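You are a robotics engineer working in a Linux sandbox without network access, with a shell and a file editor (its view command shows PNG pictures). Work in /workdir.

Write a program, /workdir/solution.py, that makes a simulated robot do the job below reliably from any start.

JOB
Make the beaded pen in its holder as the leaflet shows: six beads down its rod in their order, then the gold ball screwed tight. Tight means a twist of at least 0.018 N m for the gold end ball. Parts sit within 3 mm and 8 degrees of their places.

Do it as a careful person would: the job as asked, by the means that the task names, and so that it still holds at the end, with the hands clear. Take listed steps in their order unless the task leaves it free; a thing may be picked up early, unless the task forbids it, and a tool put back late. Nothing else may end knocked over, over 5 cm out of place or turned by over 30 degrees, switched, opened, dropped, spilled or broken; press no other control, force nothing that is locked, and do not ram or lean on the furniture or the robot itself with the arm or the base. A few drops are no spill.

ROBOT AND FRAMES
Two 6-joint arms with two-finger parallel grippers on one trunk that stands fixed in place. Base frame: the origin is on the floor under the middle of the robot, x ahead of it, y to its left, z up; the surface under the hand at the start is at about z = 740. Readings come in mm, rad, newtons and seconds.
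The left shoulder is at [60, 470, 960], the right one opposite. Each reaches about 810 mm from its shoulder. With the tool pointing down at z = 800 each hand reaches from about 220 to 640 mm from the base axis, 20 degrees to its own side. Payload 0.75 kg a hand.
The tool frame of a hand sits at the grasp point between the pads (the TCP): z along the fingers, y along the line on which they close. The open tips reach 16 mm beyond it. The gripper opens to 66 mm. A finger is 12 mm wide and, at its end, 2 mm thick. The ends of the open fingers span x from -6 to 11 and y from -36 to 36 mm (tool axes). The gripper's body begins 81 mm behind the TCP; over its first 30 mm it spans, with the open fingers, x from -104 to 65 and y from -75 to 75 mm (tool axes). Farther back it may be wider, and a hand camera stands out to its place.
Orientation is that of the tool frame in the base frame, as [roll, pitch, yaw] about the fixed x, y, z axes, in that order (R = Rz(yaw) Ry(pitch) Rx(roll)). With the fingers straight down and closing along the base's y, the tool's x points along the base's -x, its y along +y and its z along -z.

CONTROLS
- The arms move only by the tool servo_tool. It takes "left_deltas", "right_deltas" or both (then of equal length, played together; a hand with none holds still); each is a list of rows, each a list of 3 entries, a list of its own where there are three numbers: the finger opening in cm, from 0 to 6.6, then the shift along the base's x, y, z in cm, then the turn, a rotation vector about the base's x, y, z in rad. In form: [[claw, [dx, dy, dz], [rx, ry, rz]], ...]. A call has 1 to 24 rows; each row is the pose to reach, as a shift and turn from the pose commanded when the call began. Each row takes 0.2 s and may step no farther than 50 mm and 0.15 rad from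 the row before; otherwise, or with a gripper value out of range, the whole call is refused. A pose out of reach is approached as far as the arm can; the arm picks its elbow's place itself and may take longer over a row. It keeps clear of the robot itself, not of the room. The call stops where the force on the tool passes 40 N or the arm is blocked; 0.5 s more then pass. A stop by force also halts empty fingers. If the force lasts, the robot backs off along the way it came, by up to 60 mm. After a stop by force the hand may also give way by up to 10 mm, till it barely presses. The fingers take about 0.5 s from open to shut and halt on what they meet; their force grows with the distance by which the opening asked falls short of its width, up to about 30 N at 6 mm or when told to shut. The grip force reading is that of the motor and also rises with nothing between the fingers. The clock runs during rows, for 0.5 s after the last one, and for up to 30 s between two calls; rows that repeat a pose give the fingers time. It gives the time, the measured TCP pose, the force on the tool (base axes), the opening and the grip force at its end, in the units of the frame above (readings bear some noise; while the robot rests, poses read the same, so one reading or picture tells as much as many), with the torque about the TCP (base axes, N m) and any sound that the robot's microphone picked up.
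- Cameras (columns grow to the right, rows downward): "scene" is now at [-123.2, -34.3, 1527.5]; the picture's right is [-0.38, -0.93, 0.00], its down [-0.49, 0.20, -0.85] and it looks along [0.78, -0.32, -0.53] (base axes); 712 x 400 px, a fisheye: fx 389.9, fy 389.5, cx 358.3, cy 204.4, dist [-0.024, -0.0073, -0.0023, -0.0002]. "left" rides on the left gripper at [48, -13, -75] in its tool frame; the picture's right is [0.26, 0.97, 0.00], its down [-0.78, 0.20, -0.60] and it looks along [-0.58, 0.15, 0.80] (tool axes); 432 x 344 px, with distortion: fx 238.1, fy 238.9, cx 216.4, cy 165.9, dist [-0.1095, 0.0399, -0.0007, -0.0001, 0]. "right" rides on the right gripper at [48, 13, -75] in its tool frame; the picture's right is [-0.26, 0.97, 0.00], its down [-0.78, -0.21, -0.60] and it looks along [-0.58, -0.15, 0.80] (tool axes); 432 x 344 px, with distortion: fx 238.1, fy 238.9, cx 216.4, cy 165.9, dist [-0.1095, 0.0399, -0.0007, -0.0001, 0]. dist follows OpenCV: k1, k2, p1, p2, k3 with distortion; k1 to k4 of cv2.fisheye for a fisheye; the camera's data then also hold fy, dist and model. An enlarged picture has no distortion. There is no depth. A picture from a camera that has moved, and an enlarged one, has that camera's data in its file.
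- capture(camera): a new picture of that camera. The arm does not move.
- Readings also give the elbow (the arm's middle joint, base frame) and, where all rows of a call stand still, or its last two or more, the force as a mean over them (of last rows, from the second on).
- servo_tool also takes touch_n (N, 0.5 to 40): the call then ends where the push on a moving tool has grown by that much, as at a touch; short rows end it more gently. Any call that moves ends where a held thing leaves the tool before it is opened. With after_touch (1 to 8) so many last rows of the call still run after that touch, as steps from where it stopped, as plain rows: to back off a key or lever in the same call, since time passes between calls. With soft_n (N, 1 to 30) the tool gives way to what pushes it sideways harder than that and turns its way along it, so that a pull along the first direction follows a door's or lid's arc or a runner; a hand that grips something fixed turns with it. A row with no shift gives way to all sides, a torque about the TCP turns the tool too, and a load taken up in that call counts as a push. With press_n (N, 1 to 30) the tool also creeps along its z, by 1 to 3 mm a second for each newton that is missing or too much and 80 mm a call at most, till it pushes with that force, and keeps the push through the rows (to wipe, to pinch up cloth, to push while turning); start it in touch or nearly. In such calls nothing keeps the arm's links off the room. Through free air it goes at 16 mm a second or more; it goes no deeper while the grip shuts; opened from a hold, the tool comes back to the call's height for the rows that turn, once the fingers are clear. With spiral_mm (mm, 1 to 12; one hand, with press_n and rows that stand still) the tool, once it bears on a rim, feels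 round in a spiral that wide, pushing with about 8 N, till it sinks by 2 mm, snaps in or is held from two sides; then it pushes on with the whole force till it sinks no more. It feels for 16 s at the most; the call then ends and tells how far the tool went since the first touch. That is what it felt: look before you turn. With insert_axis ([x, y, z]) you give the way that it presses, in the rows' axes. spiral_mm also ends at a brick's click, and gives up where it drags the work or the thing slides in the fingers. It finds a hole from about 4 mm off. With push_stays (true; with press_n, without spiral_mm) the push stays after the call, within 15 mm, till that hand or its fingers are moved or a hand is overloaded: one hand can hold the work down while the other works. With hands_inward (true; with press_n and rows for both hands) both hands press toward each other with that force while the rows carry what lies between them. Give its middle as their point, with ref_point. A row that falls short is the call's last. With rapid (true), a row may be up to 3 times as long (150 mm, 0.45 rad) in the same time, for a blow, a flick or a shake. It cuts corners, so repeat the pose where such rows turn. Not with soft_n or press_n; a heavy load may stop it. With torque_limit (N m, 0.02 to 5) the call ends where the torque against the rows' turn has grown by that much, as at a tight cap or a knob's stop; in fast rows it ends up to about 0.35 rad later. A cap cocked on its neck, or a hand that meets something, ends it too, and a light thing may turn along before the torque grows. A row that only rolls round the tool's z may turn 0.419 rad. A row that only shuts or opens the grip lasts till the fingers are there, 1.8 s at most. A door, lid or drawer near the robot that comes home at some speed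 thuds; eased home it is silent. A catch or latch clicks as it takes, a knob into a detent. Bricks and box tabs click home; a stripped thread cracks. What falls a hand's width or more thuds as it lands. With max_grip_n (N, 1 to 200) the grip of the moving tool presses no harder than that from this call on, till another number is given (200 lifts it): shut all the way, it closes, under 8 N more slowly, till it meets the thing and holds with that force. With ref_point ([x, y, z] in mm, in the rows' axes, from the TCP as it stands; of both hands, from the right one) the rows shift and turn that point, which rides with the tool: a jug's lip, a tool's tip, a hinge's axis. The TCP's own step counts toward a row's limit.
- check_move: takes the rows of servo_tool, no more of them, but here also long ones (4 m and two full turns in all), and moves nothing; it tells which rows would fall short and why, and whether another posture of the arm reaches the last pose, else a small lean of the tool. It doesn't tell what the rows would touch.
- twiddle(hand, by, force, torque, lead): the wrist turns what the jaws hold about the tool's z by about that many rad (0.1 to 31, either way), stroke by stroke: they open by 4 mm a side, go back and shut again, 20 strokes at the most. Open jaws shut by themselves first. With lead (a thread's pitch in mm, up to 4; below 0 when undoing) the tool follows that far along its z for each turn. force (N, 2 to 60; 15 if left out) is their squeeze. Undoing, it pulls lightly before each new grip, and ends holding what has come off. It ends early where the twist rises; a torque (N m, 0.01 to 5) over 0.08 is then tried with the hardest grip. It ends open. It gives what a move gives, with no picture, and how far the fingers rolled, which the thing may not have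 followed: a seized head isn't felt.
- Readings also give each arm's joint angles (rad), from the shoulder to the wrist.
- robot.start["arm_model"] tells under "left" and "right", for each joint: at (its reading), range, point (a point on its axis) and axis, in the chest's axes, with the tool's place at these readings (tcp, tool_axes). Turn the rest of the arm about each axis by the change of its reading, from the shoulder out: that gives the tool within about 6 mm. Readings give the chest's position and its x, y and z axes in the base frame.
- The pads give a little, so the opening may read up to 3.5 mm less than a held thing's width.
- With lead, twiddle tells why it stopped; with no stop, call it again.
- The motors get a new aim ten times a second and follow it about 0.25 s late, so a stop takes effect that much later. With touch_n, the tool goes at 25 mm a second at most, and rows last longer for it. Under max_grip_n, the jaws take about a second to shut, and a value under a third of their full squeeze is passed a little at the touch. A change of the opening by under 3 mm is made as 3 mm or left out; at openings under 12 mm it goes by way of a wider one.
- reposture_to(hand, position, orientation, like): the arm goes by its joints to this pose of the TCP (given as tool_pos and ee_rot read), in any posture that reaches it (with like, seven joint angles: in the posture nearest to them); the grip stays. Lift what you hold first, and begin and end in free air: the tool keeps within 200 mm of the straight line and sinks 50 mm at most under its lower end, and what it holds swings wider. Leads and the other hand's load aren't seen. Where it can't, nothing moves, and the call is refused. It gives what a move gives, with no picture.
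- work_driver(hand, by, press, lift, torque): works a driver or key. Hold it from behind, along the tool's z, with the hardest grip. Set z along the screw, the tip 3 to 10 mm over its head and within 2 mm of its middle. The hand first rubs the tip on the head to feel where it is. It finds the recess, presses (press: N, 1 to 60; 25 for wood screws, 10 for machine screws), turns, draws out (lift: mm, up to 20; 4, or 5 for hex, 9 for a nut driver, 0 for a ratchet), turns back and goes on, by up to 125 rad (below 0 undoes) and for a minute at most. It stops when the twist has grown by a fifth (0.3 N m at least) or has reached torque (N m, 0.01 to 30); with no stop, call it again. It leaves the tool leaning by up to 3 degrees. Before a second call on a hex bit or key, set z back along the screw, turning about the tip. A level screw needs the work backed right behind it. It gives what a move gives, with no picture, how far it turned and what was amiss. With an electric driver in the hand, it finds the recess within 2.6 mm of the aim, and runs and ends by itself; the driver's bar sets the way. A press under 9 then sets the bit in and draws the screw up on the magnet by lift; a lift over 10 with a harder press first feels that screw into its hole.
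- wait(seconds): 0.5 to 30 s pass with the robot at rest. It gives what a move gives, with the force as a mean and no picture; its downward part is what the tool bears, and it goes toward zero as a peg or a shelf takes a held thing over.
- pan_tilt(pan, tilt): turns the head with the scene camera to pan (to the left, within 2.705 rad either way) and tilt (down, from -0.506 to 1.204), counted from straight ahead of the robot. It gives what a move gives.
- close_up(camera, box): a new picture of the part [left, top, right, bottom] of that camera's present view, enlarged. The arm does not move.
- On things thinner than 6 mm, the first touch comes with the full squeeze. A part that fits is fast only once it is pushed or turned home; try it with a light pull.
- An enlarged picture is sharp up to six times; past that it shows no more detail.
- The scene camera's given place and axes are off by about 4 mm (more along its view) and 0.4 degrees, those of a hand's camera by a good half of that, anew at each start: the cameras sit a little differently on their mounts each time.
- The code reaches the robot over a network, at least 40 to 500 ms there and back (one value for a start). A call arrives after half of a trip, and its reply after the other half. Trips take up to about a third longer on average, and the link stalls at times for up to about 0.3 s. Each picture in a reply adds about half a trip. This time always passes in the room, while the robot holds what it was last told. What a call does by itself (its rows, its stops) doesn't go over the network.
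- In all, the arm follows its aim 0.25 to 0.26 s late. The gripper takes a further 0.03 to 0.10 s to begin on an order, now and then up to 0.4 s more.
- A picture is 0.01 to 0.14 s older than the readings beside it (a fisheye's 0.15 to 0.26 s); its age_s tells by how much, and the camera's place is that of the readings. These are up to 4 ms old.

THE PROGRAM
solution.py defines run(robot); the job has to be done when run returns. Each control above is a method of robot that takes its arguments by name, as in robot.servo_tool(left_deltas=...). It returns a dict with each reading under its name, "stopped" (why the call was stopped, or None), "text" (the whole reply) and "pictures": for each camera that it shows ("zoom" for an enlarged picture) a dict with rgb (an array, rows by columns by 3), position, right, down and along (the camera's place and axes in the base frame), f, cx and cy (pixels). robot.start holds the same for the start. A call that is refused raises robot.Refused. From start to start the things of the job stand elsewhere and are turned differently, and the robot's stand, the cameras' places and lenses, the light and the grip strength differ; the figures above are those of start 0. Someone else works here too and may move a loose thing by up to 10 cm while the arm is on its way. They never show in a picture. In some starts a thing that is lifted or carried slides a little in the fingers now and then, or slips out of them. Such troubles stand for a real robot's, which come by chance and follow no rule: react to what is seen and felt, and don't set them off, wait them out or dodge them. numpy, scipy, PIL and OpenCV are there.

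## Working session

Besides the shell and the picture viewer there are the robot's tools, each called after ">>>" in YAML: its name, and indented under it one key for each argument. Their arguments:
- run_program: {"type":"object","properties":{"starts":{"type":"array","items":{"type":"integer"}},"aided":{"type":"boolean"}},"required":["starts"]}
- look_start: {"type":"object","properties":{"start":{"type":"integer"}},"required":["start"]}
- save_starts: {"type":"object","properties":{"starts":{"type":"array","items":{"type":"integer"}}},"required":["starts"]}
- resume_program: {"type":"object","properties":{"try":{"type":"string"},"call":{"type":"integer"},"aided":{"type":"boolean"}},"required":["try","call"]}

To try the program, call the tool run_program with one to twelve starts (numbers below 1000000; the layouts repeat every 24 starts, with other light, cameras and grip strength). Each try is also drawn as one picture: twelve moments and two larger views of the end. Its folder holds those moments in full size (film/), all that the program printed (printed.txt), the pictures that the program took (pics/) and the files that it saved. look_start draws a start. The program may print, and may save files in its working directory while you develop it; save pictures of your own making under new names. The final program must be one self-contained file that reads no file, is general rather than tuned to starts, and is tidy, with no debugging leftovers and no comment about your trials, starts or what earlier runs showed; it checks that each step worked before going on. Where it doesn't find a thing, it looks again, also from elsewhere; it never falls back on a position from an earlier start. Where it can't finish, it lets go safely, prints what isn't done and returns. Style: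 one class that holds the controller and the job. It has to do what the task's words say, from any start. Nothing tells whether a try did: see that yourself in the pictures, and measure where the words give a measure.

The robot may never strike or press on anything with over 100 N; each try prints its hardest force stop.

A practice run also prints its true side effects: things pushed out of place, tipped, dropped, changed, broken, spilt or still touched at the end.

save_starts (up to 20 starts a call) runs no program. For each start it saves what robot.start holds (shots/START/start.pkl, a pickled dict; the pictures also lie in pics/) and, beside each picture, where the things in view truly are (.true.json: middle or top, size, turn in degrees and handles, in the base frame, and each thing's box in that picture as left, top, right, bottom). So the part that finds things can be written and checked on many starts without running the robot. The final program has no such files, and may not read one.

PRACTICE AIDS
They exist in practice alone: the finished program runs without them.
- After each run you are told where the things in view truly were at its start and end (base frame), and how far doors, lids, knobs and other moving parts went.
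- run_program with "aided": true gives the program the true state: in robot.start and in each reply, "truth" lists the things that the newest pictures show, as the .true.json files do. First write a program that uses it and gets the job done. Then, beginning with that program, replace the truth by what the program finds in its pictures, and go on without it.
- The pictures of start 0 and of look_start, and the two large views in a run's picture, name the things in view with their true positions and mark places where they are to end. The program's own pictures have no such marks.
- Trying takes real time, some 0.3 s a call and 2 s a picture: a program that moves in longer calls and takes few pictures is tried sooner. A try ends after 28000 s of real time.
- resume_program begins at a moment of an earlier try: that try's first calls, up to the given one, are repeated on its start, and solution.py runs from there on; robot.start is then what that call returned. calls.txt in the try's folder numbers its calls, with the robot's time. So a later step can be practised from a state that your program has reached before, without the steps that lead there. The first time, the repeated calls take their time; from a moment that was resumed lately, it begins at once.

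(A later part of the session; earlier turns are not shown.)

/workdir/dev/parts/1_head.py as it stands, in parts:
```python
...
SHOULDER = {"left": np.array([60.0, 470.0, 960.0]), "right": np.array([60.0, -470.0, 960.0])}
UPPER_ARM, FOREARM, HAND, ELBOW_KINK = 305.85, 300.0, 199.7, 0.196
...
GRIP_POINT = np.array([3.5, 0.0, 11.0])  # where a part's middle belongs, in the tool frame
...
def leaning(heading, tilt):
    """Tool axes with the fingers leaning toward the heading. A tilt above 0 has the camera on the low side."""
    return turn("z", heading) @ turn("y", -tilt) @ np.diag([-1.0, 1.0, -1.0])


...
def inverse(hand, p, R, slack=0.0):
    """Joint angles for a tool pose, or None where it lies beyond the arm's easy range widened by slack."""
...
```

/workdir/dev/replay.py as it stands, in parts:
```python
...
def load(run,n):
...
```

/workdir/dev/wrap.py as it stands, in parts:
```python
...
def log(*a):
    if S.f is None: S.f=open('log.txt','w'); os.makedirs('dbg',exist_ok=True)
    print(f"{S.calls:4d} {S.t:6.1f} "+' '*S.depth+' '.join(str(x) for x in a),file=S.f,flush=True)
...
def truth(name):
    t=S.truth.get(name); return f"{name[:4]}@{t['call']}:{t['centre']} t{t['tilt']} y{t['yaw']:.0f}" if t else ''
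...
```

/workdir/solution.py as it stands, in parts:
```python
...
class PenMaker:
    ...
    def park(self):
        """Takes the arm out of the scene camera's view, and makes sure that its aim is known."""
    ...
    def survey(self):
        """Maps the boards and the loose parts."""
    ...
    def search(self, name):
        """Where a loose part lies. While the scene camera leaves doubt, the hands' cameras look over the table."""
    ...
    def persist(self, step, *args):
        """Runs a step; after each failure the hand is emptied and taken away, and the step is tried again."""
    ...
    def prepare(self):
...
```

View /tmp/m.png

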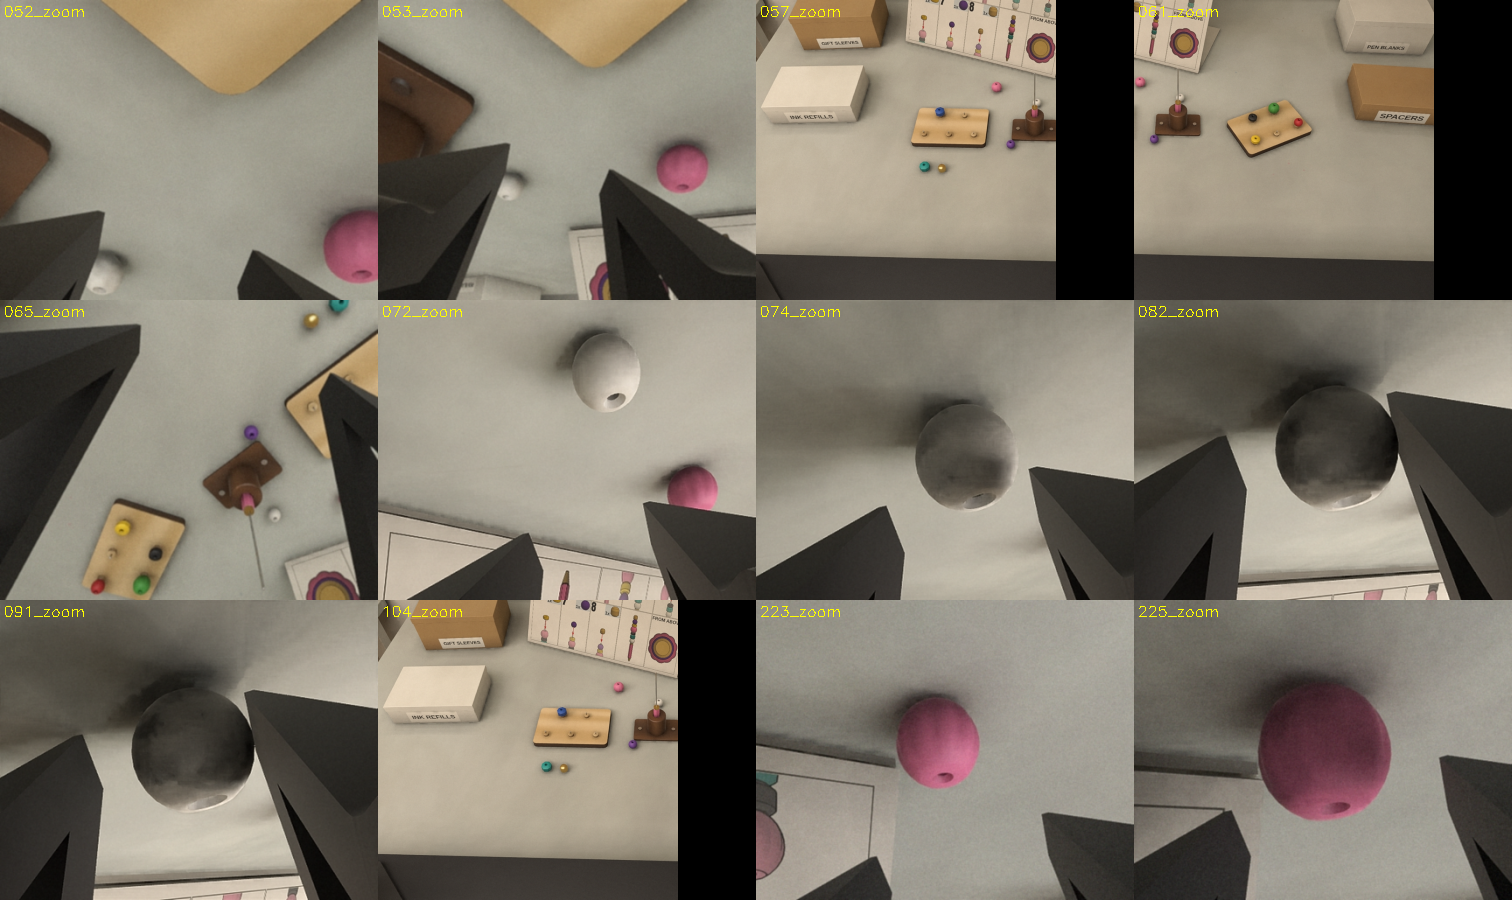

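```bash
cd /workdir && sed -n '/^def finger_corners/,/^def pegs/p' dev/parts/1_head.py; sed -n '/^def go/,$p' dev/wrap.py; cat > dev/stubr.py <<'E'
import sys; sys.path.insert(0,'/workdir/dev')
import wrap, numpy as np, job
def run(robot):
    def go(m):
        m.prepare()
        names=list(job.PARTS); k=next(i for i,n in enumerate(names) if wrap.S.truth.get(n) is None and False or wrap.S.truth.get(n) is not None and wrap.S.truth[n]['centre'][2]<800)
        m.done=names[:k]
        m.persist(m.fit,names[k]); m.done.append(names[k])
        m.park(); m.survey()
    wrap.go(robot,go)
E
cp dev/stubr.py solution.py
python - <<'E'
import re,glob,numpy as np
S=[];F=[]
for f in glob.glob('/workdir/runs/03[0-3]_*/log.txt')+glob.glob('/workdir/runs/042*/log.txt'):
    for l in open(f):
        m=re.search(r'sag=\[([^\]]*)\]',l)
        if m: S.append([float(x) for x in m.group(1).split()])
        m=re.search(r'set_fingers (26|0) .*F=\[([^\]]*)\]',l)
        if m: F.append([float(x) for x in m.group(2).split()])
S=np.array(S);F=np.array(F); np.set_printoptions(suppress=True)
print(len(S)); print(np.percentile(S,[0,.1,1,10,50,90,99,99.9,100],axis=0)); print(len(F),np.percentile(np.linalg.norm(F,axis=1),[50,90,99,99.9,100]))
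E
```

```text
def finger_corners(side, opening, length):
    """Corners of the wedge that ends a finger, in the tool frame."""
    corners = []
    for back in (0, length):
        for x, z in ((8.99 + 0.2 * back, 15.7 - back), (-0.85 - 0.349 * back, min(15.25, 15.7 - back))):
            corners += [(x, side * (opening / 2 + y), z) for y in (0.098 * back - 0.12, 0.443 * back + 1.59)]
    return np.array(corners)


def finger_spheres(opening):
    """Spheres (x, y, z, radius) that fill the fingers, in the tool frame."""
    spheres = []
    for back in (1, 5, 10, 17, 26, 38, 52, 66):
        r = min(1 + 0.23 * back, 13)
        spread = max(6 + 0.28 * back - r, 0)
        spheres += [(3.5 + i * spread, side * (opening / 2 + r), 16 - back, r) for i in (-1, 0, 1) for side in (-1, 1)]
    return np.array(spheres)


def body_spheres(hand):
    """Spheres that fill the gripper's body, its cameras and the wrist, in the tool frame."""
    spheres = [(3 + x, y, -93, 17) for x in (-7, 7) for y in range(-60, 61, 20)]
    spheres += [(48, 13 * SIDE[hand], -75, 15), (30, 10 * SIDE[hand], -85, 9), (-45, 0, -125, 18)]
    spheres += [(x, y, z, 20) for x, z in ((-72, -120), (-96, -108)) for y in (-7, 7)]
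    return np.array(spheres + [(0, 0, z, 34) for z in (-122, -148, -174, -200)], float)


def placed(spheres, p, R):
    return np.c_[p + spheres[:, :3] @ R.T, spheres[:, 3]]


def block(middle, top, size=(0, 0), yaw=0.0, radius=0.0):
    """An obstacle: an upright prism over a rectangle that is widened by a radius."""
    return middle[0], middle[1], size[0] / 2, size[1] / 2, yaw, radius, top


def gap(spheres, blocks):
    """The least distance between any sphere and any obstacle."""
    x, y, half_x, half_y, yaw, radius, top = np.asarray(blocks, float).T
    dx, dy = spheres[:, :1] - x, spheres[:, 1:2] - y
    a = np.abs(dx * np.cos(yaw) + dy * np.sin(yaw)) - half_x
    b = np.abs(dy * np.cos(yaw) - dx * np.sin(yaw)) - half_y
    beside = np.hypot(np.maximum(a, 0), np.maximum(b, 0)) + np.minimum(np.maximum(a, b), 0) - radius
    above = spheres[:, 2:3] - top
    apart = np.hypot(np.maximum(beside, 0), np.maximum(above, 0)) + np.minimum(np.maximum(beside, above), 0)
    return float((apart - spheres[:, 3:]).min())


def pegs(board):
def go(robot,fn=None):
    m=S.m=job.PenMaker(Proxy(robot)); t0=time.process_time()
    try: (fn or job.PenMaker.make)(m)
    except Exception:
        log(traceback.format_exc()); print(traceback.format_exc()[-600:])
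    print(f"calls {S.calls} t {S.t:.0f} cpu {time.process_time()-t0:.0f}")
def drills(robot,drops=0,hide=()):
    """practice only: let parts fall on the way to the rod, and hide one from the survey"""
    rng=np.random.default_rng(int(abs(robot.start['left_tool_pos'][0])*10)+drills.seed)
    todo=set(rng.choice(list(PARTS),drops,replace=False)); hide=set(hide); log('drills',todo,hide)
    thread,play,pick=job.PenMaker.thread,job.PenMaker.play,job.PenMaker.pick
    def th(self):
        name=pname(self.arm.held.part)
        if name in todo:
            todo.remove(name)
            def pl(steps,**o):
                del self.play
                k=int(rng.integers(1,len(steps)+1)); play(self,steps[:k-1]+[(steps[k-1][0],30),(steps[min(k,len(steps)-1)][0],30)])
                self.arm.held=None; self.robot.wait(seconds=1); raise RuntimeError(f'drill drop at row {k}/{len(steps)} z={self.pose()[0]}')
            self.play=pl
        return thread(self)
    def pk(self,name):
        if name in hide: hide.remove(name); self.items.pop(name,None)
        return pick(self,name)
    job.PenMaker.thread,job.PenMaker.pick=th,pk
drills.seed=0
def faces():
    """practice only: the first part found lying is taken end to end"""
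    import inspect,textwrap
    src=open(job.__file__).read(); a=src.index('    def plan_grasp'); b=src.index('    def hover')
    src=textwrap.dedent(src[a:b]); assert '(0, 4, 45, 45, 30)' in src
    ns=dict(vars(job)); exec(src.replace('(0, 4, 45, 45, 30)','(40, 44, 45, 45, 0)'),ns)
    usual,setdown=job.PenMaker.plan_grasp,job.PenMaker.set_down; st=Record(armed=True,used=False)
    def pg(self,item):
        if st.armed and abs(item.axis[2])<0.3:
            r=ns['plan_grasp'](self,item); st.used=True; log('FACES',r.hand,r.merit,r.R.T@item.axis); return r
        return usual(self,item)
    def sd(self):
        if st.used: st.armed=False
        return setdown(self)
    job.PenMaker.plan_grasp,job.PenMaker.set_down=pg,sd
def doubt(robot):
    """practice only: the first time the ball is rightly caught, deny it or fail"""
    fn=job.PenMaker.is_caught; st=Record(armed=True); mode=int(abs(robot.start['left_tool_pos'][0])*10)%2
    def ic(self,tip):
        r=fn(self,tip)
        if r and st.armed and self.arm.held.part is PARTS[BALL]:
            st.armed=False; log('DOUBT',mode)
            if mode: raise RuntimeError('drill failure with the ball seated')
            return False
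        return r
    job.PenMaker.is_caught=ic
8605
[[-19.    -20.    -50.    -22.    -13.   ]
 [-13.     -2.396 -17.396 -13.    -11.   ]
 [ -4.     11.     -5.     -9.     -7.   ]
 [ -2.     17.      3.     -4.     -3.   ]
 [  0.     22.      9.      0.      3.   ]
 [  2.     26.     14.      3.      8.   ]
 [  6.     31.     20.      8.     12.   ]
 [ 18.     35.     25.     15.     20.188]
 [ 23.     37.     36.     19.     56.   ]]
3150 [ 3.53553391  7.73504903 10.1835701  16.95589389 18.75339969]
```

>>> resume_program:
  try: "043_start223"
  call: 192
  aided: true

```text
start 223: the program crashed; ended at 236 s after 0 calls; force stops 0; side effects: none; picture: runs/044_start223/film.png
truly, at the start (base frame, mm): white round bead middle [559.0, -213.0, 748.0], turned -66.0 degrees; teal faceted bead middle [567.0, 53.0, 747.0], turned -125.0 degrees; black flat bead middle [427.0, -262.0, 763.0], turned -64.0 degrees; pink ribbed bead middle [599.0, -107.0, 751.0], turned -178.0 degrees; yellow flat bead middle [364.0, -262.0, 763.0], turned -64.0 degrees; purple round bead middle [380.0, 165.0, 748.0], turned 60.0 degrees; gold end ball middle [455.0, 162.0, 748.0], turned -90.0 degrees; bead board middle [475.0, 45.0, 752.0], turned -90.0 degrees; blue faceted bead middle [503.0, 72.0, 765.0], turned -90.0 degrees; pink pen blank middle [475.0, -140.0, 829.0], turned -90.0 degrees; red round bead middle [412.0, -359.0, 766.0], turned -64.0 degrees; green ribbed bead middle [451.0, -310.0, 769.0], turned -64.0 degrees; bead board middle [413.0, -298.0, 752.0], turned -64.0 degrees
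truly, at the end (base frame, mm): white round bead middle [475.0, -140.0, 825.0], turned -120.0 degrees; teal faceted bead middle [475.0, -139.0, 841.0], turned -4.0 degrees; black flat bead middle [475.0, -140.0, 854.0], turned -163.0 degrees; pink ribbed bead middle [639.0, -17.0, 751.0], turned -175.0 degrees; yellow flat bead middle [362.0, -264.0, 763.0], turned -63.0 degrees; purple round bead middle [380.0, 165.0, 748.0], turned 60.0 degrees; gold end ball middle [455.0, 162.0, 748.0], turned -90.0 degrees; red round bead middle [412.0, -360.0, 766.0], turned -63.0 degrees; white supply box middle [550.0, 360.0, 767.0], turned -87.0 degrees; green ribbed bead middle [449.0, -310.0, 769.0], turned -63.0 degrees; bead board middle [412.0, -299.0, 752.0], turned -63.0 degrees; pink pen blank middle [475.0, -140.0, 829.0], turned -90.0 degrees; brown supply box middle [560.0, -640.0, 767.0], turned -94.0 degrees
Traceback (most recent call last):
  File "solution.py", line 10, in run
    wrap.go(robot,go)
    ~~~~~~~^^^^^^^^^^
  File "/workdir/dev/wrap.py", line 118, in go
    m=S.m=job.PenMaker(Proxy(robot)); t0=time.process_time()
          ~~~~~~~~~~~~^^^^^^^^^^^^^^
  File "/workdir/dev/job.py", line 696, in __init__
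    self.arm.given = self.pose()[1].T @ camera_axes(self.views[hand])
                                                    ~~~~~~~~~~^^^^^^
KeyError: 'left'
```

>>> resume_program:
  try: "043_start218"
  call: 48
  aided: true

```text
start 218: the program crashed; ended at 81 s after 0 calls; force stops 0; side effects: none; picture: runs/045_start218/film.png
truly, at the start (base frame, mm): white round bead middle [574.0, 86.0, 748.0], turned -33.0 degrees; teal faceted bead middle [415.0, 234.0, 747.0], turned 158.0 degrees; black flat bead middle [533.0, -155.0, 763.0], turned -64.0 degrees; pink ribbed bead middle [651.0, 104.0, 751.0], turned 24.0 degrees; yellow flat bead middle [470.0, -155.0, 763.0], turned -64.0 degrees; purple round bead middle [478.0, 60.0, 748.0], turned -136.0 degrees; gold end ball middle [412.0, 198.0, 748.0], turned -9.0 degrees; pink pen blank middle [525.0, 10.0, 829.0], turned -90.0 degrees; bead board middle [525.0, 195.0, 752.0], turned -90.0 degrees; blue faceted bead middle [553.0, 222.0, 765.0], turned -90.0 degrees; red round bead middle [519.0, -252.0, 766.0], turned -64.0 degrees; bead board middle [520.0, -191.0, 752.0], turned -64.0 degrees; green ribbed bead middle [557.0, -203.0, 769.0], turned -64.0 degrees
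truly, at the end (base frame, mm): white round bead middle [603.0, 6.0, 748.0], turned -27.0 degrees; teal faceted bead middle [415.0, 234.0, 747.0], turned 158.0 degrees; black flat bead middle [533.0, -155.0, 763.0], turned -64.0 degrees; pink ribbed bead middle [651.0, 104.0, 751.0], turned 24.0 degrees; yellow flat bead middle [470.0, -155.0, 763.0], turned -64.0 degrees; purple round bead middle [478.0, 60.0, 748.0], turned -136.0 degrees; gold end ball middle [412.0, 198.0, 748.0], turned -9.0 degrees; white supply box middle [600.0, 510.0, 767.0], turned -87.0 degrees; brown supply box middle [610.0, -490.0, 767.0], turned -94.0 degrees; red round bead middle [519.0, -252.0, 766.0], turned -64.0 degrees; blue faceted bead middle [553.0, 222.0, 765.0], turned -90.0 degrees; green ribbed bead middle [557.0, -203.0, 769.0], turned -64.0 degrees; bead board middle [525.0, 195.0, 752.0], turned -90.0 degrees; bead board middle [520.0, -191.0, 752.0], turned -64.0 degrees
Traceback (most recent call last):
  File "solution.py", line 10, in run
    wrap.go(robot,go)
    ~~~~~~~^^^^^^^^^^
  File "/workdir/dev/wrap.py", line 118, in go
    m=S.m=job.PenMaker(Proxy(robot)); t0=time.process_time()
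          ~~~~~~~~~~~~^^^^^^^^^^^^^^
  File "/workdir/dev/job.py", line 696, in __init__
    self.arm.given = self.pose()[1].T @ camera_axes(self.views[hand])
                                                    ~~~~~~~~~~^^^^^^
KeyError: 'left'
```

```bash
cd /workdir && cat > dev/stubr.py <<'E'
import sys; sys.path.insert(0,'/workdir/dev')
import wrap, numpy as np, job
class Resumed:
    def __init__(s,r):
        s.r=r; s.Refused=r.Refused; pics={}; truth=[]
        for c in ('scene','left','right'):
            rep=r.capture(camera=c); pics[c]=rep['pictures'][c]; truth+=rep.get('truth') or []
        s.start=dict(r.wait(seconds=0.5),pictures=pics,truth=truth)
    def __getattr__(s,k): return getattr(s.r,k)
def run(robot):
    def go(m):
        m.prepare(); T=wrap.S.truth
        names=list(job.PARTS); k=next(i for i,n in enumerate(names) if n in T and T[n]['centre'][2]<800)
        m.done=names[:k]
        m.persist(m.fit,names[k]); m.done.append(names[k])
        m.park(); m.survey()
    wrap.go(Resumed(robot),go)
E
cp dev/stubr.py solution.py
```

```text
(no output)
```

>>> resume_program:
  try: "043_start223"
  call: 192
  aided: true

```text
start 223: the program ran to its end; ended at 391 s after 103 calls; force stops 0; side effects: none; picture: runs/046_start223/film.png
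truly, at the start (base frame, mm): white round bead middle [559.0, -213.0, 748.0], turned -66.0 degrees; teal faceted bead middle [567.0, 53.0, 747.0], turned -125.0 degrees; black flat bead middle [427.0, -262.0, 763.0], turned -64.0 degrees; pink ribbed bead middle [599.0, -107.0, 751.0], turned -178.0 degrees; yellow flat bead middle [364.0, -262.0, 763.0], turned -64.0 degrees; purple round bead middle [380.0, 165.0, 748.0], turned 60.0 degrees; gold end ball middle [455.0, 162.0, 748.0], turned -90.0 degrees; bead board middle [475.0, 45.0, 752.0], turned -90.0 degrees; blue faceted bead middle [503.0, 72.0, 765.0], turned -90.0 degrees; pink pen blank middle [475.0, -140.0, 829.0], turned -90.0 degrees; red round bead middle [412.0, -359.0, 766.0], turned -64.0 degrees; green ribbed bead middle [451.0, -310.0, 769.0], turned -64.0 degrees; bead board middle [413.0, -298.0, 752.0], turned -64.0 degrees
truly, at the end (base frame, mm): pink ribbed bead middle [639.0, -17.0, 751.0], turned -175.0 degrees; white supply box middle [550.0, 360.0, 767.0], turned -87.0 degrees; green ribbed bead middle [449.0, -310.0, 769.0], turned -63.0 degrees; bead board middle [412.0, -299.0, 752.0], turned -63.0 degrees; brown supply box middle [560.0, -640.0, 767.0], turned -94.0 degrees
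Setback: a pose is out of reach
Setback: a pose is out of reach
Setback: a pose is out of reach
Setback: a pose is out of reach
Setback: a pose is out of reach
Setback: a pose is out of reach
Setback: a pose is out of reach
Setback: a pose is out of reach
Traceback (most recent call last):
  File "/workdir/dev/wrap.py", line 119, in go
    try: (fn or job.PenMaker.make)(m)
         ~~~~~~~~~~~~~~~~~~~~~~~~~^^^
  File "solution.py", line 15, in go
    m.persist(m.fit,names[k]); m.done.append(names[k])
    ~~~~~~~~~^^^^^^^^^^^^^^^^
  File "/workdir/dev/job.py", line 1312, in persist
    raise RuntimeError(trouble) from None
RuntimeError: a pose is out of reach

calls 99 t 391 cpu 41
```

>>> resume_program:
  try: "043_start218"
  call: 48
  aided: true

```text
start 218: the program ran to its end; ended at 282 s after 126 calls; force stops 1, the hardest at 40 N; side effects: none; picture: runs/047_start218/film.png
truly, at the start (base frame, mm): white round bead middle [574.0, 86.0, 748.0], turned -33.0 degrees; teal faceted bead middle [415.0, 234.0, 747.0], turned 158.0 degrees; black flat bead middle [533.0, -155.0, 763.0], turned -64.0 degrees; pink ribbed bead middle [651.0, 104.0, 751.0], turned 24.0 degrees; yellow flat bead middle [470.0, -155.0, 763.0], turned -64.0 degrees; purple round bead middle [478.0, 60.0, 748.0], turned -136.0 degrees; gold end ball middle [412.0, 198.0, 748.0], turned -9.0 degrees; pink pen blank middle [525.0, 10.0, 829.0], turned -90.0 degrees; bead board middle [525.0, 195.0, 752.0], turned -90.0 degrees; blue faceted bead middle [553.0, 222.0, 765.0], turned -90.0 degrees; red round bead middle [519.0, -252.0, 766.0], turned -64.0 degrees; bead board middle [520.0, -191.0, 752.0], turned -64.0 degrees; green ribbed bead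 middle [557.0, -203.0, 769.0], turned -64.0 degrees
truly, at the end (base frame, mm): white round bead middle [525.0, 10.0, 825.0], turned -26.0 degrees; black flat bead middle [533.0, -155.0, 763.0], turned -64.0 degrees; pink ribbed bead middle [651.0, 104.0, 751.0], turned 24.0 degrees; yellow flat bead middle [470.0, -155.0, 763.0], turned -64.0 degrees; purple round bead middle [478.0, 60.0, 748.0], turned -136.0 degrees; brown supply box middle [610.0, -490.0, 767.0], turned -94.0 degrees; white supply box middle [600.0, 510.0, 767.0], turned -87.0 degrees; red round bead middle [519.0, -252.0, 766.0], turned -64.0 degrees; green ribbed bead middle [557.0, -203.0, 769.0], turned -64.0 degrees; bead board middle [520.0, -191.0, 752.0], turned -64.0 degrees; bead board middle [525.0, 195.0, 752.0], turned -90.0 degrees
Setback: the white round bead is out of reach
Setback: the right arm stopped short: stopped in row 2 (right hand): the force on the tool passed its limit at 40 N (the readings are from after the stop); the commanded pose is now the measured one
Setback: the right arm stopped short: stopped in row 6 (right hand): the arm was blocked (hand on something outside); the commanded pose is now the measured one
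calls 122 t 275 cpu 32
```

```bash
cd /workdir && grep -E "plan_grasp|RAISE|track|recog|= move|survey" runs/046_start223/log.txt | sed -n '/plan_grasp/,$p' | cut -c1-170 | sed -n 1,24p; echo; sed -n '/plan_grasp/,$p' runs/047_start218/log.txt | grep -vE "^ *[0-9]+ +[0-9.]+ +>" | cut -c1-200 | sed -n 1,75p; grep -n "identify\|survey" runs/047_start218/log.txt | cut -c1-330 | head
```

```text
  29  266.0   = plan_grasp right heading=45 radial=38 tilt=47 op=38.1 merit=-4.5
  31  275.4   = move err=[-1.6 -2.2 -1.7] dq=[-1 -7 19 5 -11 -3] -+++-- sag=[0 18 13 2 1] drag=[4 7 11]
  32  275.4   recog #3 pink d=[6.4 0.2 2.5] tool=[17.8 -4.5 65.1] axis=[1.9 -0.9]+ sc=0.66 hole=0.73 0.2s
  33  277.3    = move err=[1.0 0.3 0.2] dq=[0 8 -19 -12 15 15] -+--++ sag=[0 21 6 -2 7] drag=[4 7 11]
  34  277.3    track #4 pink d=[0.3 0.3 -0.4] tool=[17.4 0.2 24.0] axis=[1.7 -1.3]+ sc=0.69 hole=0.77 0.1s
  34  277.3    RAISE RuntimeError('a pose is out of reach')
  34  277.3   RAISE RuntimeError('a pose is out of reach')
  34  277.3  RAISE RuntimeError('a pose is out of reach')
  36  282.2  = move err=[-1.9 0.3 -0.8] dq=[0 -4 6 3 2 -7] -++-+- sag=[0 21 9 0 8] drag=[4 7 10]
  38  282.2  = survey pen=[464.0 -144.0] boards=[([466.0, 42.0], 0), ([406.0, -304.0], 28)] purp[371 161 748]0.85 gree[442 -314 768]0.79 blue[494 68 766]0.79 red [405 -36
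  38  282.2   = plan_grasp right heading=45 radial=38 tilt=47 op=38.1 merit=-9.3
  40  290.9   = move err=[-1.7 1.0 3.1] dq=[3 -10 12 0 -7 4] -+++-- sag=[1 17 13 0 5] drag=[4 7 10]
  41  290.9   recog #5 pink d=[7.3 0.3 2.5] tool=[21.8 -7.0 67.0] axis=[2.0 -1.0]+ sc=0.68 hole=0.78 0.2s
  42  292.8    = move err=[0.4 0.8 -0.4] dq=[1 3 -3 -5 -5 6] -+--++ sag=[2 18 11 -2 4] drag=[4 7 10]
  43  292.8    track #6 pink d=[0.6 0.2 -0.6] tool=[16.8 -0.6 23.7] axis=[1.7 -1.4]+ sc=0.67 hole=0.64 0.1s
  43  292.8    RAISE RuntimeError('a pose is out of reach')
  43  292.8   RAISE RuntimeError('a pose is out of reach')
  43  292.8  RAISE RuntimeError('a pose is out of reach')
  45  297.9  = move err=[0.3 -0.4 0.5] dq=[0 1 -3 -2 2 2] --+-++ sag=[2 19 10 -3 5] drag=[4 8 11]
  47  297.9  = survey pen=[464.0 -144.0] boards=[([466.0, 42.0], 0), ([406.0, -304.0], 28)] purp[371 161 748]0.85 gree[442 -314 768]0.80 blue[494 68 766]0.78 red [405 -36
  47  297.9   = plan_grasp right heading=45 radial=38 tilt=47 op=38.1 merit=-13.3
  49  306.6   = move err=[0.1 0.9 0.1] dq=[0 2 -2 10 -2 -14] ++++-- sag=[2 19 10 0 4] drag=[4 8 11]
  50  306.6   recog #7 pink d=[7.6 0.1 2.1] tool=[20.1 -5.2 64.1] axis=[1.9 -1.1]+ sc=0.65 hole=0.69 0.2s
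  51  308.5    = move err=[-0.4 -0.2 0.7] dq=[0 -5 9 4 -5 -10] -+--++ sag=[2 18 13 2 3] drag=[4 8 11]

  45  157.1   = plan_grasp right heading=52 radial=41 tilt=47 op=32.91454466805902 merit=-16.5
  47  162.5   = move err=[-1.7 0.6 4.4] dq=[0 -6 -7 -2 9 -2] --++-- sag=[0 14 12 1 0] drag=[5 10 4]
  49  168.6   = move err=[1.7 2.5 -0.3] dq=[0 11 -18 10 4 -15] -+++-- sag=[0 20 13 4 -1] drag=[5 14 2]
  50  168.6   recog #6 whit d=[-8.3 9.1 -3.5] tool=[26.4 11.4 62.9] axis=[-4.1 2.9]+ sc=0.69 hole=0.80 0.3s
  51  171.3    = move err=[-2.8 -2.5 -7.5] dq=[-1 4 12 9 1 -10] ++--++ sag=[-1 22 17 7 0] drag=[6 14 5]
  52  172.6    = move err=[-0.6 -1.0 -1.4] dq=[0 -1 5 -2 1 0] ++--++ sag=[-1 22 20 6 0] drag=[6 14 5]
  53  172.6    track #7 whit d=[-0.6 2.1 1.6] tool=[14.2 2.5 24.7] axis=[-4.4 2.1]+ sc=0.55 hole=0.89 0.1s
  54  174.8    = move err=[0.0 0.5 -0.3] dq=[-1 5 -11 -2 11 -8] ++-+-- sag=[-1 25 14 5 4] drag=[6 14 5]
  55  174.8    track #8 whit d=[-1.1 1.3 -0.4] tool=[4.5 2.4 12.4] axis=[-4.3 1.9]+ sc=0.57 hole=0.78 0.1s
  56  176.9    = move err=[2.0 -1.8 1.2] dq=[-4 0 -6 -10 8 -2] +-+--+ sag=[-3 24 12 1 8] drag=[6 14 7]
  57  178.2    = move err=[1.6 -2.0 0.4] dq=[-3 0 -3 -10 6 8] +-++-+ sag=[-5 24 10 -2 11] drag=[6 14 7]
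  58  179.5    = move err=[2.1 -1.7 1.9] dq=[-4 -2 -1 3 4 -8] +-+--+ sag=[-7 24 10 -1 13] drag=[6 14 7]
  59  181.0    = move err=[1.7 -1.8 1.2] dq=[-3 -3 2 -8 -1 11] +++--+ sag=[-9 23 11 -5 13] drag=[6 15 7]
  60  182.3    = move err=[1.8 -2.4 0.4] dq=[-5 -2 1 3 2 -6] +++--+ sag=[-11 23 11 -3 14] drag=[6 15 7]
  61  183.6    = move err=[2.0 -2.6 0.3] dq=[-5 -1 -2 -1 7 -5] +++--+ sag=[-14 23 10 -4 18] drag=[6 15 7]
  62  183.6    track #9 whit d=[0.2 0.6 0.2] tool=[4.2 4.0 13.6] axis=[-4.1 1.5]+ sc=0.55 hole=0.80 0.1s
  63  185.6    = move err=[1.4 -1.3 -0.2] dq=[-4 2 -2 14 2 -19] ++-++- sag=[-14 24 9 1 19] drag=[6 15 6]
  64  187.1    = move err=[1.8 -2.3 0.6] dq=[-2 -2 1 -21 1 16] +-+--+ sag=[-16 23 9 -6 19] drag=[6 14 6]
  65  188.7    = move err=[1.6 -2.0 0.1] dq=[-3 -2 3 -2 -2 2] +++--+ sag=[-17 22 9 -8 18] drag=[6 15 6]
  66  190.0    = move err=[1.9 -2.7 0.8] dq=[-5 -2 -1 -4 8 1] +++--+ sag=[-20 22 9 -10 22] drag=[6 15 6]
  67  191.4    STOPPED stopped in row 2 (right hand): the force on the tool passed its limit at 40 N (the readings are from after the stop) [-6.5, -6.5, 4.1] [0.62, -0.16, 0.62] 32.9
  67  191.4    RAISE RuntimeError('the right arm stopped short: stopped in row 2 (right hand): the force on the tool passed its limit at 40 N (the readings are from after the stop); the commanded pose
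  67  191.4   RAISE RuntimeError('the right arm stopped short: stopped in row 2 (right hand): the force on the tool passed its limit at 40 N (the readings are from after the stop); the commanded pose 
  67  191.4  RAISE RuntimeError('the right arm stopped short: stopped in row 2 (right hand): the force on the tool passed its limit at 40 N (the readings are from after the stop); the commanded pose i
  68  193.4  STOPPED stopped in row 6 (right hand): the arm was blocked (hand on something outside) [2.5, 2.9, -0.5] [0.02, -0.04, 0.05] 32.9
  70  198.8  = move err=[5.7 2.3 4.5] dq=[-2 15 -29 12 2 -17] +-+--+ sag=[-21 27 -7 -3 22] drag=[6 19 6]
  73  200.0  = survey pen=[534.0 20.0] boards=[([536.0, 208.0], 0), ([530.0, -184.0], 26)] red [531 -246 766]0.79 gree[570 -197 768]0.79 blac[544 -148 763]0.78 purp[488 70 748]0.77 teal[423 246 748]0.
  73  200.0  = is_on whit False whit@73:[603.0, 6.0, 748.0] t0 y-27
  75  209.2    = move err=[1.4 -3.0 -2.3] dq=[3 14 -17 -4 1 -3] --++-- sag=[2 22 2 -2 1] drag=[5 10 4]
  76  209.2    = identify purp[474 58 748]0.78 whit[601 7 748]0.74 blac[535 -161 757]0.70 red [524 -260 760]0.70 gree[564 -211 762]0.69 yell[474 -164 757]0.67 gold[570 -16 748]0.40 pink[554 -6 750]0.3
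  76  209.2   = plan_grasp right heading=52 radial=41 tilt=47 op=25.914544668059023 merit=-8.4
  78  214.9   = move err=[-2.4 -0.8 1.7] dq=[5 -8 4 -5 2 0] --++-- sag=[4 18 2 -5 2] drag=[5 10 4]
  80  220.9   = move err=[0.5 -0.1 -0.0] dq=[-1 1 1 12 -3 -20] ++++-- sag=[0 21 11 4 1] drag=[4 13 6]
  81  220.9   recog #10 whit d=[-7.9 8.6 -3.4] tool=[26.9 12.6 65.5] axis=[-4.1 2.9]+ sc=0.69 hole=0.82 0.2s
  82  223.7    = move err=[-1.1 -2.5 -4.3] dq=[-1 -1 14 1 -6 3] ++--++ sag=[-1 21 16 4 -1] drag=[4 13 9]
  83  223.7    track #11 whit d=[-1.3 2.6 1.5] tool=[10.6 2.9 23.2] axis=[-4.9 1.8]+ sc=0.60 hole=0.74 0.1s
  84  225.7    = move err=[0.6 -0.9 -0.3] dq=[-2 1 -1 4 2 -6] ++-+-- sag=[-2 21 16 6 -1] drag=[4 13 9]
  85  227.0    = move err=[0.8 -0.7 0.1] dq=[-2 0 -1 2 1 -5] ++---+ sag=[-3 21 16 6 -1] drag=[4 13 9]
  86  228.3    = move err=[0.8 -1.3 -0.4] dq=[-2 2 -5 -7 8 5] +-+--+ sag=[-4 22 14 3 4] drag=[4 13 11]
  87  229.6    = move err=[0.7 -1.5 -0.4] dq=[-1 -2 5 -4 -3 4] +-+--+ sag=[-5 22 14 1 2] drag=[4 13 11]
  88  230.9    = move err=[-0.3 -1.0 0.1] dq=[-2 -2 1 6 8 -4] +---++ sag=[-6 22 15 4 4] drag=[4 13 11]
  89  230.9    track #12 whit d=[-0.6 0.7 -0.0] tool=[4.0 1.6 13.2] axis=[-4.3 1.8]+ sc=0.48 hole=0.84 0.1s
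  90  233.3   = set_fingers 0 -> 16.6 F=[-2.7 -4.7 0.6] M=0.287
  91  235.2    = move err=[-2.7 0.9 -5.9] dq=[4 10 -4 -12 2 12] +-+-++ sag=[-6 27 13 -3 6] drag=[4 13 12]
  92  236.7    = move err=[-2.1 1.3 -2.4] dq=[4 4 -4 -15 6 20] --+-++ sag=[-5 29 11 -11 9] drag=[5 13 12]
  93  236.7   track #13 whit d=[1.3 1.5 -0.0] tool=[3.1 -0.1 14.4] axis=[-4.2 1.6]+ sc=0.61 hole=0.75 0.1s
  93  236.7   = inspect c=[3.1 -0.1 14.4] lean=45.0 side=4.2 op=16.6 whit@93:[603.0, 8.0, 787.0] t1 y-20
  95  242.0   = move err=[-3.0 1.3 2.5] dq=[2 -10 13 18 -12 -19] -++--+ sag=[-4 26 18 -2 5] drag=[5 16 12]
  97  243.5    rod #14 merit=2.87 d=[-2.5 1.9 2.1]
  99  246.3    rod #15 merit=3.01 d=[-1.8 3.4 0.9]
  99  246.3    locate [515.0 24.1 915.5] d=[-1.8 3.4 1.0] axis=[0.7 0.5] misfit=0.0
 100  248.7   = find_rod [515.4 24.5 915.7] skew=[3.2 3.9 0.0]
 101  250.2    = move err=[-1.1 3.0 4.0] dq=[4 -3 -4 2 -4 6] ++--++ sag=[-2 24 17 -1 3] drag=[4 16 11]
 102  251.5    = move err=[-1.6 2.0 -0.1] dq=[4 1 -2 -1 0 -8] -++-+- sag=[-1 25 16 -1 4] drag=[5 16 11]
 103  253.0    = move err=[-1.2 1.4 2.1] dq=[3 -2 -4 0 4 -3] --++-- sag=[1 24 14 -1 5] drag=[5 15 11]
 104  254.4    = move err=[0.6 0.6 2.2] dq=[-1 -1 -3 8 -1 -6] --++-- sag=[0 24 12 3 4] drag=[5 15 11]
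 105  255.7    = move err=[1.0 0.4 2.2] dq=[0 0 -5 -3 1 0] --+--+ sag=[0 24 10 2 5] drag=[5 15 11]
 106  257.1    = move err=[1.8 -1.0 0.2] dq=[-3 1 -1 -1 -2 -1] --+--+ sag=[0 24 9 2 4] drag=[5 15 11]
 107  257.1    track #16 whit d=[-0.1 -0.1 -0.0] tool=[3.2 -0.1 14.3] axis=[-1.3 -0.4]+ sc=0.51 hole=0.83 0.1s
 107  257.1    = inspect c=[3.2 -0.1 14.3] lean=44.7 side=4.6 op=16.6 whit@107:[527.0, 10.0, 928.0] t2 y-24
 107  257.1    rod #17 merit=2.96 d=[-0.6 -0.5 -0.3]
 107  257.1   = align tip=[515.2 24.3 915.2] off=[1.4 -1.1 5.9] elbow=1.178 pink@107:[525.0, 11.0, 829.0] t1 y-90 whit@107:[527.0, 10.0, 928.0] t2 y-24
 108  259.4   = move err=[0.8 -0.2 0.8] dq=[0 0 -4 -5 3 9] ++--++ sag=[0 25 8 -1 5] drag=[5 15 10]
 109  261.3    = move err=[0.2 -0.0 -2.0] dq=[0 4 -2 0 2 1] ++++-- sag=[0 25 8 -1 5] drag=[5 15 10]
 110  262.9    = move err=[-1.0 0.2 -1.2] dq=[2 1 1 -2 2 0] +++--- sag=[0 25 8 -1 5] drag=[5 15 10]
 111  264.6    = move err=[-1.4 -0.1 -2.5] dq=[2 2 1 -1 4 -2] -++--+ sag=[0 25 8 -1 5] drag=[5 15 10]
 112  266.2    = move err=[-1.4 0.2 -1.6] dq=[2 1 0 0 5 -2] -++--+ sag=[0 25 8 -1 5] drag=[5 15 10]
 112  266.2   = lower went=[-0.6 -0.0 -31.4] F=[0.2 1.4 2.3] tip=[512.0 22.4 887.3]
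 113  266.2   track #18 whit d=[0.1 0.1 -0.0] tool=[3.2 -0.1 14.4] axis=[1.6 0.3]+ sc=0.52 hole=0.60 0.1s
 113  266.2   = inspect c=[3.2 -0.1 14.4] lean=46.2 side=3.4 op=16.6 whit@113:[526.0, 10.0, 890.0] t3 y-25
 113  266.2   = is_caught True went=[-0.9 0.0 -31.4]
 115  269.6   = set_fingers 32.91454466805902 -> 32.6 F=[-0.8 -1.4 -0.7] M=0.017
 117  274.6  = move err=[-1.1 -0.4 2.9] dq=[-2 -8 2 3 -3 -3] -++-++ sag=[0 20 8 0 4] drag=[5 15 10]
 119  274.6  = survey pen=[534.0 20.0] boards=[([536.0, 208.0], 0), ([530.0, -184.0], 26)] blac[544 -147 763]0.80 gree[570 -197 768]0.79 red [531 -246 766]0.78 purp[489 70 748]0.75 teal[423 246 748]0.
 120  274.6  = is_on whit True whit@120:[525.0, 10.0, 825.0] t0 y-26
11:  18   98.0 = survey pen=[534.0 20.0] boards=[([536.0, 208.0], 0), ([530.0, -184.0], 26)] blac[544 -147 763]0.81 red [531 -246 766]0.80 gree[570 -197 768]0.80 purp[488 70 748]0.77 blue[564 235 766]0.74 teal[423 246 748]0.74 yell[483 -148 763]0.72 pink[665 116 750]0.70 gold[420 209 748]0.62 whit[619 15 748]0.52
30:  40  142.1  = survey pen=[534.0 20.0] boards=[([536.0, 208.0], 0), ([530.0, -184.0], 26)] gree[570 -197 768]0.80 blac[544 -147 763]0.79 red [531 -246 766]0.78 purp[488 70 748]0.76 blue[564 235 766]0.74 teal[423 246 748]0.73 yell[484 -149 763]0.71 pink[665 116 750]0.67 gold[420 209 748]0.62 whit[619 15 748]0.55
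38:  42  142.1  = survey pen=[534.0 20.0] boards=[([536.0, 208.0], 0), ([530.0, -184.0], 26)] red [531 -246 766]0.79 gree[570 -197 768]0.79 blac[544 -147 763]0.78 purp[488 70 748]0.76 blue[564 235 766]0.75 teal[423 246 748]0.74 yell[484 -149 763]0.70 pink[665 116 750]0.68 gold[420 209 748]0.62 whit[575 -11 748]0.29
43:  45  157.1    = identify purp[474 58 748]0.80 whit[601 7 748]0.76 blac[536 -161 757]0.72 red [525 -260 760]0.70 gree[564 -211 762]0.68 yell[474 -164 757]0.60 gold[571 -17 748]0.42 pink[554 -7 750]0.30
73:  73  200.0  = survey pen=[534.0 20.0] boards=[([536.0, 208.0], 0), ([530.0, -184.0], 26)] red [531 -246 766]0.79 gree[570 -197 768]0.79 blac[544 -148 763]0.78 purp[488 70 748]0.77 teal[423 246 748]0.74 blue[564 235 766]0.73 yell[484 -149 763]0.70 pink[665 116 750]0.67 gold[420 209 748]0.62 whit[619 16 748]0.29
78:  76  209.2    = identify purp[474 58 748]0.78 whit[601 7 748]0.74 blac[535 -161 757]0.70 red [524 -260 760]0.70 gree[564 -211 762]0.69 yell[474 -164 757]0.67 gold[570 -16 748]0.40 pink[554 -6 750]0.31
128: 119  274.6  = survey pen=[534.0 20.0] boards=[([536.0, 208.0], 0), ([530.0, -184.0], 26)] blac[544 -147 763]0.80 gree[570 -197 768]0.79 red [531 -246 766]0.78 purp[489 70 748]0.75 teal[423 246 748]0.74 blue[564 235 766]0.74 yell[483 -148 763]0.71 pink[665 116 750]0.68 gold[420 209 748]0.60 whit[576 54 748]0.28
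130: 122  274.6 = survey pen=[534.0 20.0] boards=[([536.0, 208.0], 0), ([530.0, -184.0], 26)] blac[544 -147 763]0.79 red [531 -246 766]0.78 gree[570 -197 768]0.78 purp[489 70 748]0.77 blue[564 235 766]0.74 teal[423 246 748]0.74 yell[484 -149 763]0.71 pink[665 116 750]0.68 gold[420 209 748]0.62
```

```bash
cd /workdir && grep -n "survey\|find_rod" runs/046_start223/log.txt | cut -c1-330 | head -4; sed -n '/^def leaning/,/^def forward/p' dev/parts/1_head.py; cat > /tmp/k.py <<'E'
import sys; sys.path.insert(0,'/workdir/dev')
from replay import *
kind,p,a=load('046_start223',4); print(a[1],p['tool'][0]); c=a[1]
for heading in (30,37.5,45,52):
  for tilt in (42,47,52):
    R=leaning(np.radians(heading),np.radians(tilt)); pp=c-R@GRIP_POINT; w=pp-HAND*R[:,2]
    print(heading,tilt,w,round(np.linalg.norm(w-SHOULDER['right'])),inverse('right',pp,R,slack=99),inverse('right',pp,R,slack=1) is not None)
E
python /tmp/k.py
```

```text
11:  18  248.8 = survey pen=[464.0 -144.0] boards=[([466.0, 42.0], 0), ([406.0, -304.0], 28)] purp[371 161 748]0.85 gree[442 -314 768]0.79 red [405 -364 766]0.78 blue[494 68 766]0.78 pink[631 -20 751]0.71 yell[357 -269 763]0.71 blac[569 -168 745]0.65 gold[446 157 748]0.61 whit[733 415 748]0.31 teal[549 -162 748]0.27
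15:  20  257.7  > find_rod r [464.0 -144.0 913.0] 32
19:  25  262.9  = find_rod [474.0 -140.9 913.8] skew=[-0.8 -1.0 0.0]
22:  29  266.0  = survey pen=[464.0 -144.0] boards=[([466.0, 42.0], 0), ([406.0, -304.0], 28)] purp[371 161 748]0.85 gree[442 -314 768]0.79 red [405 -364 766]0.77 blue[494 68 766]0.77 pink[631 -20 751]0.70 yell[357 -269 763]0.70 gold[446 157 748]0.60
def leaning(heading, tilt):
    """Tool axes with the fingers leaning toward the heading. A tilt above 0 has the camera on the low side."""
    return turn("z", heading) @ turn("y", -tilt) @ np.diag([-1.0, 1.0, -1.0])


def forward(hand, q):
[637.04 -20.13 753.  ] [633.66 -24.   781.75]
30 42 [517.19 -89.33 911.93] 597 [ 0.69  1.28  0.54 -0.2   0.6   0.3 ] False
30 47 [505.65 -95.99 899.26] 585 [ 0.7   1.22  0.72 -0.33  0.41  0.42] False
30 52 [ 495.11 -102.07  885.48] 575 [ 0.7   1.19  0.84 -0.58  0.26  0.68] True
37.5 42 [ 527.25 -104.38  911.93] 595 [ 0.66  1.27  0.57 -0.01  0.57  0.02] False
37.5 47 [ 516.68 -112.49  899.26] 583 [ 0.66  1.21  0.75 -0.02  0.37  0.02] True
37.5 52 [ 507.02 -119.9   885.48] 573 [ 0.66  1.18  0.86 -0.04  0.2   0.05] True
45 42 [ 539.18 -117.99  911.93] 597 [ 0.63  1.28  0.55  0.18  0.59 -0.26] False
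45 47 [ 529.76 -127.41  899.26] 585 [ 0.63  1.22  0.73  0.29  0.4  -0.38] False
45 52 [ 521.16 -136.01  885.48] 574 [ 0.63  1.18  0.84  0.54  0.25 -0.62] True
52 42 [ 551.84 -129.18  911.93] 600 [ 0.61  1.32  0.47  0.33  0.67 -0.49] False
52 47 [ 543.63 -139.68  899.26] 589 [ 0.6   1.24  0.67  0.5   0.48 -0.66] False
52 52 [ 536.14 -149.27  885.48] 579 [ 0.59  1.21  0.79  0.78  0.35 -0.95] True
```

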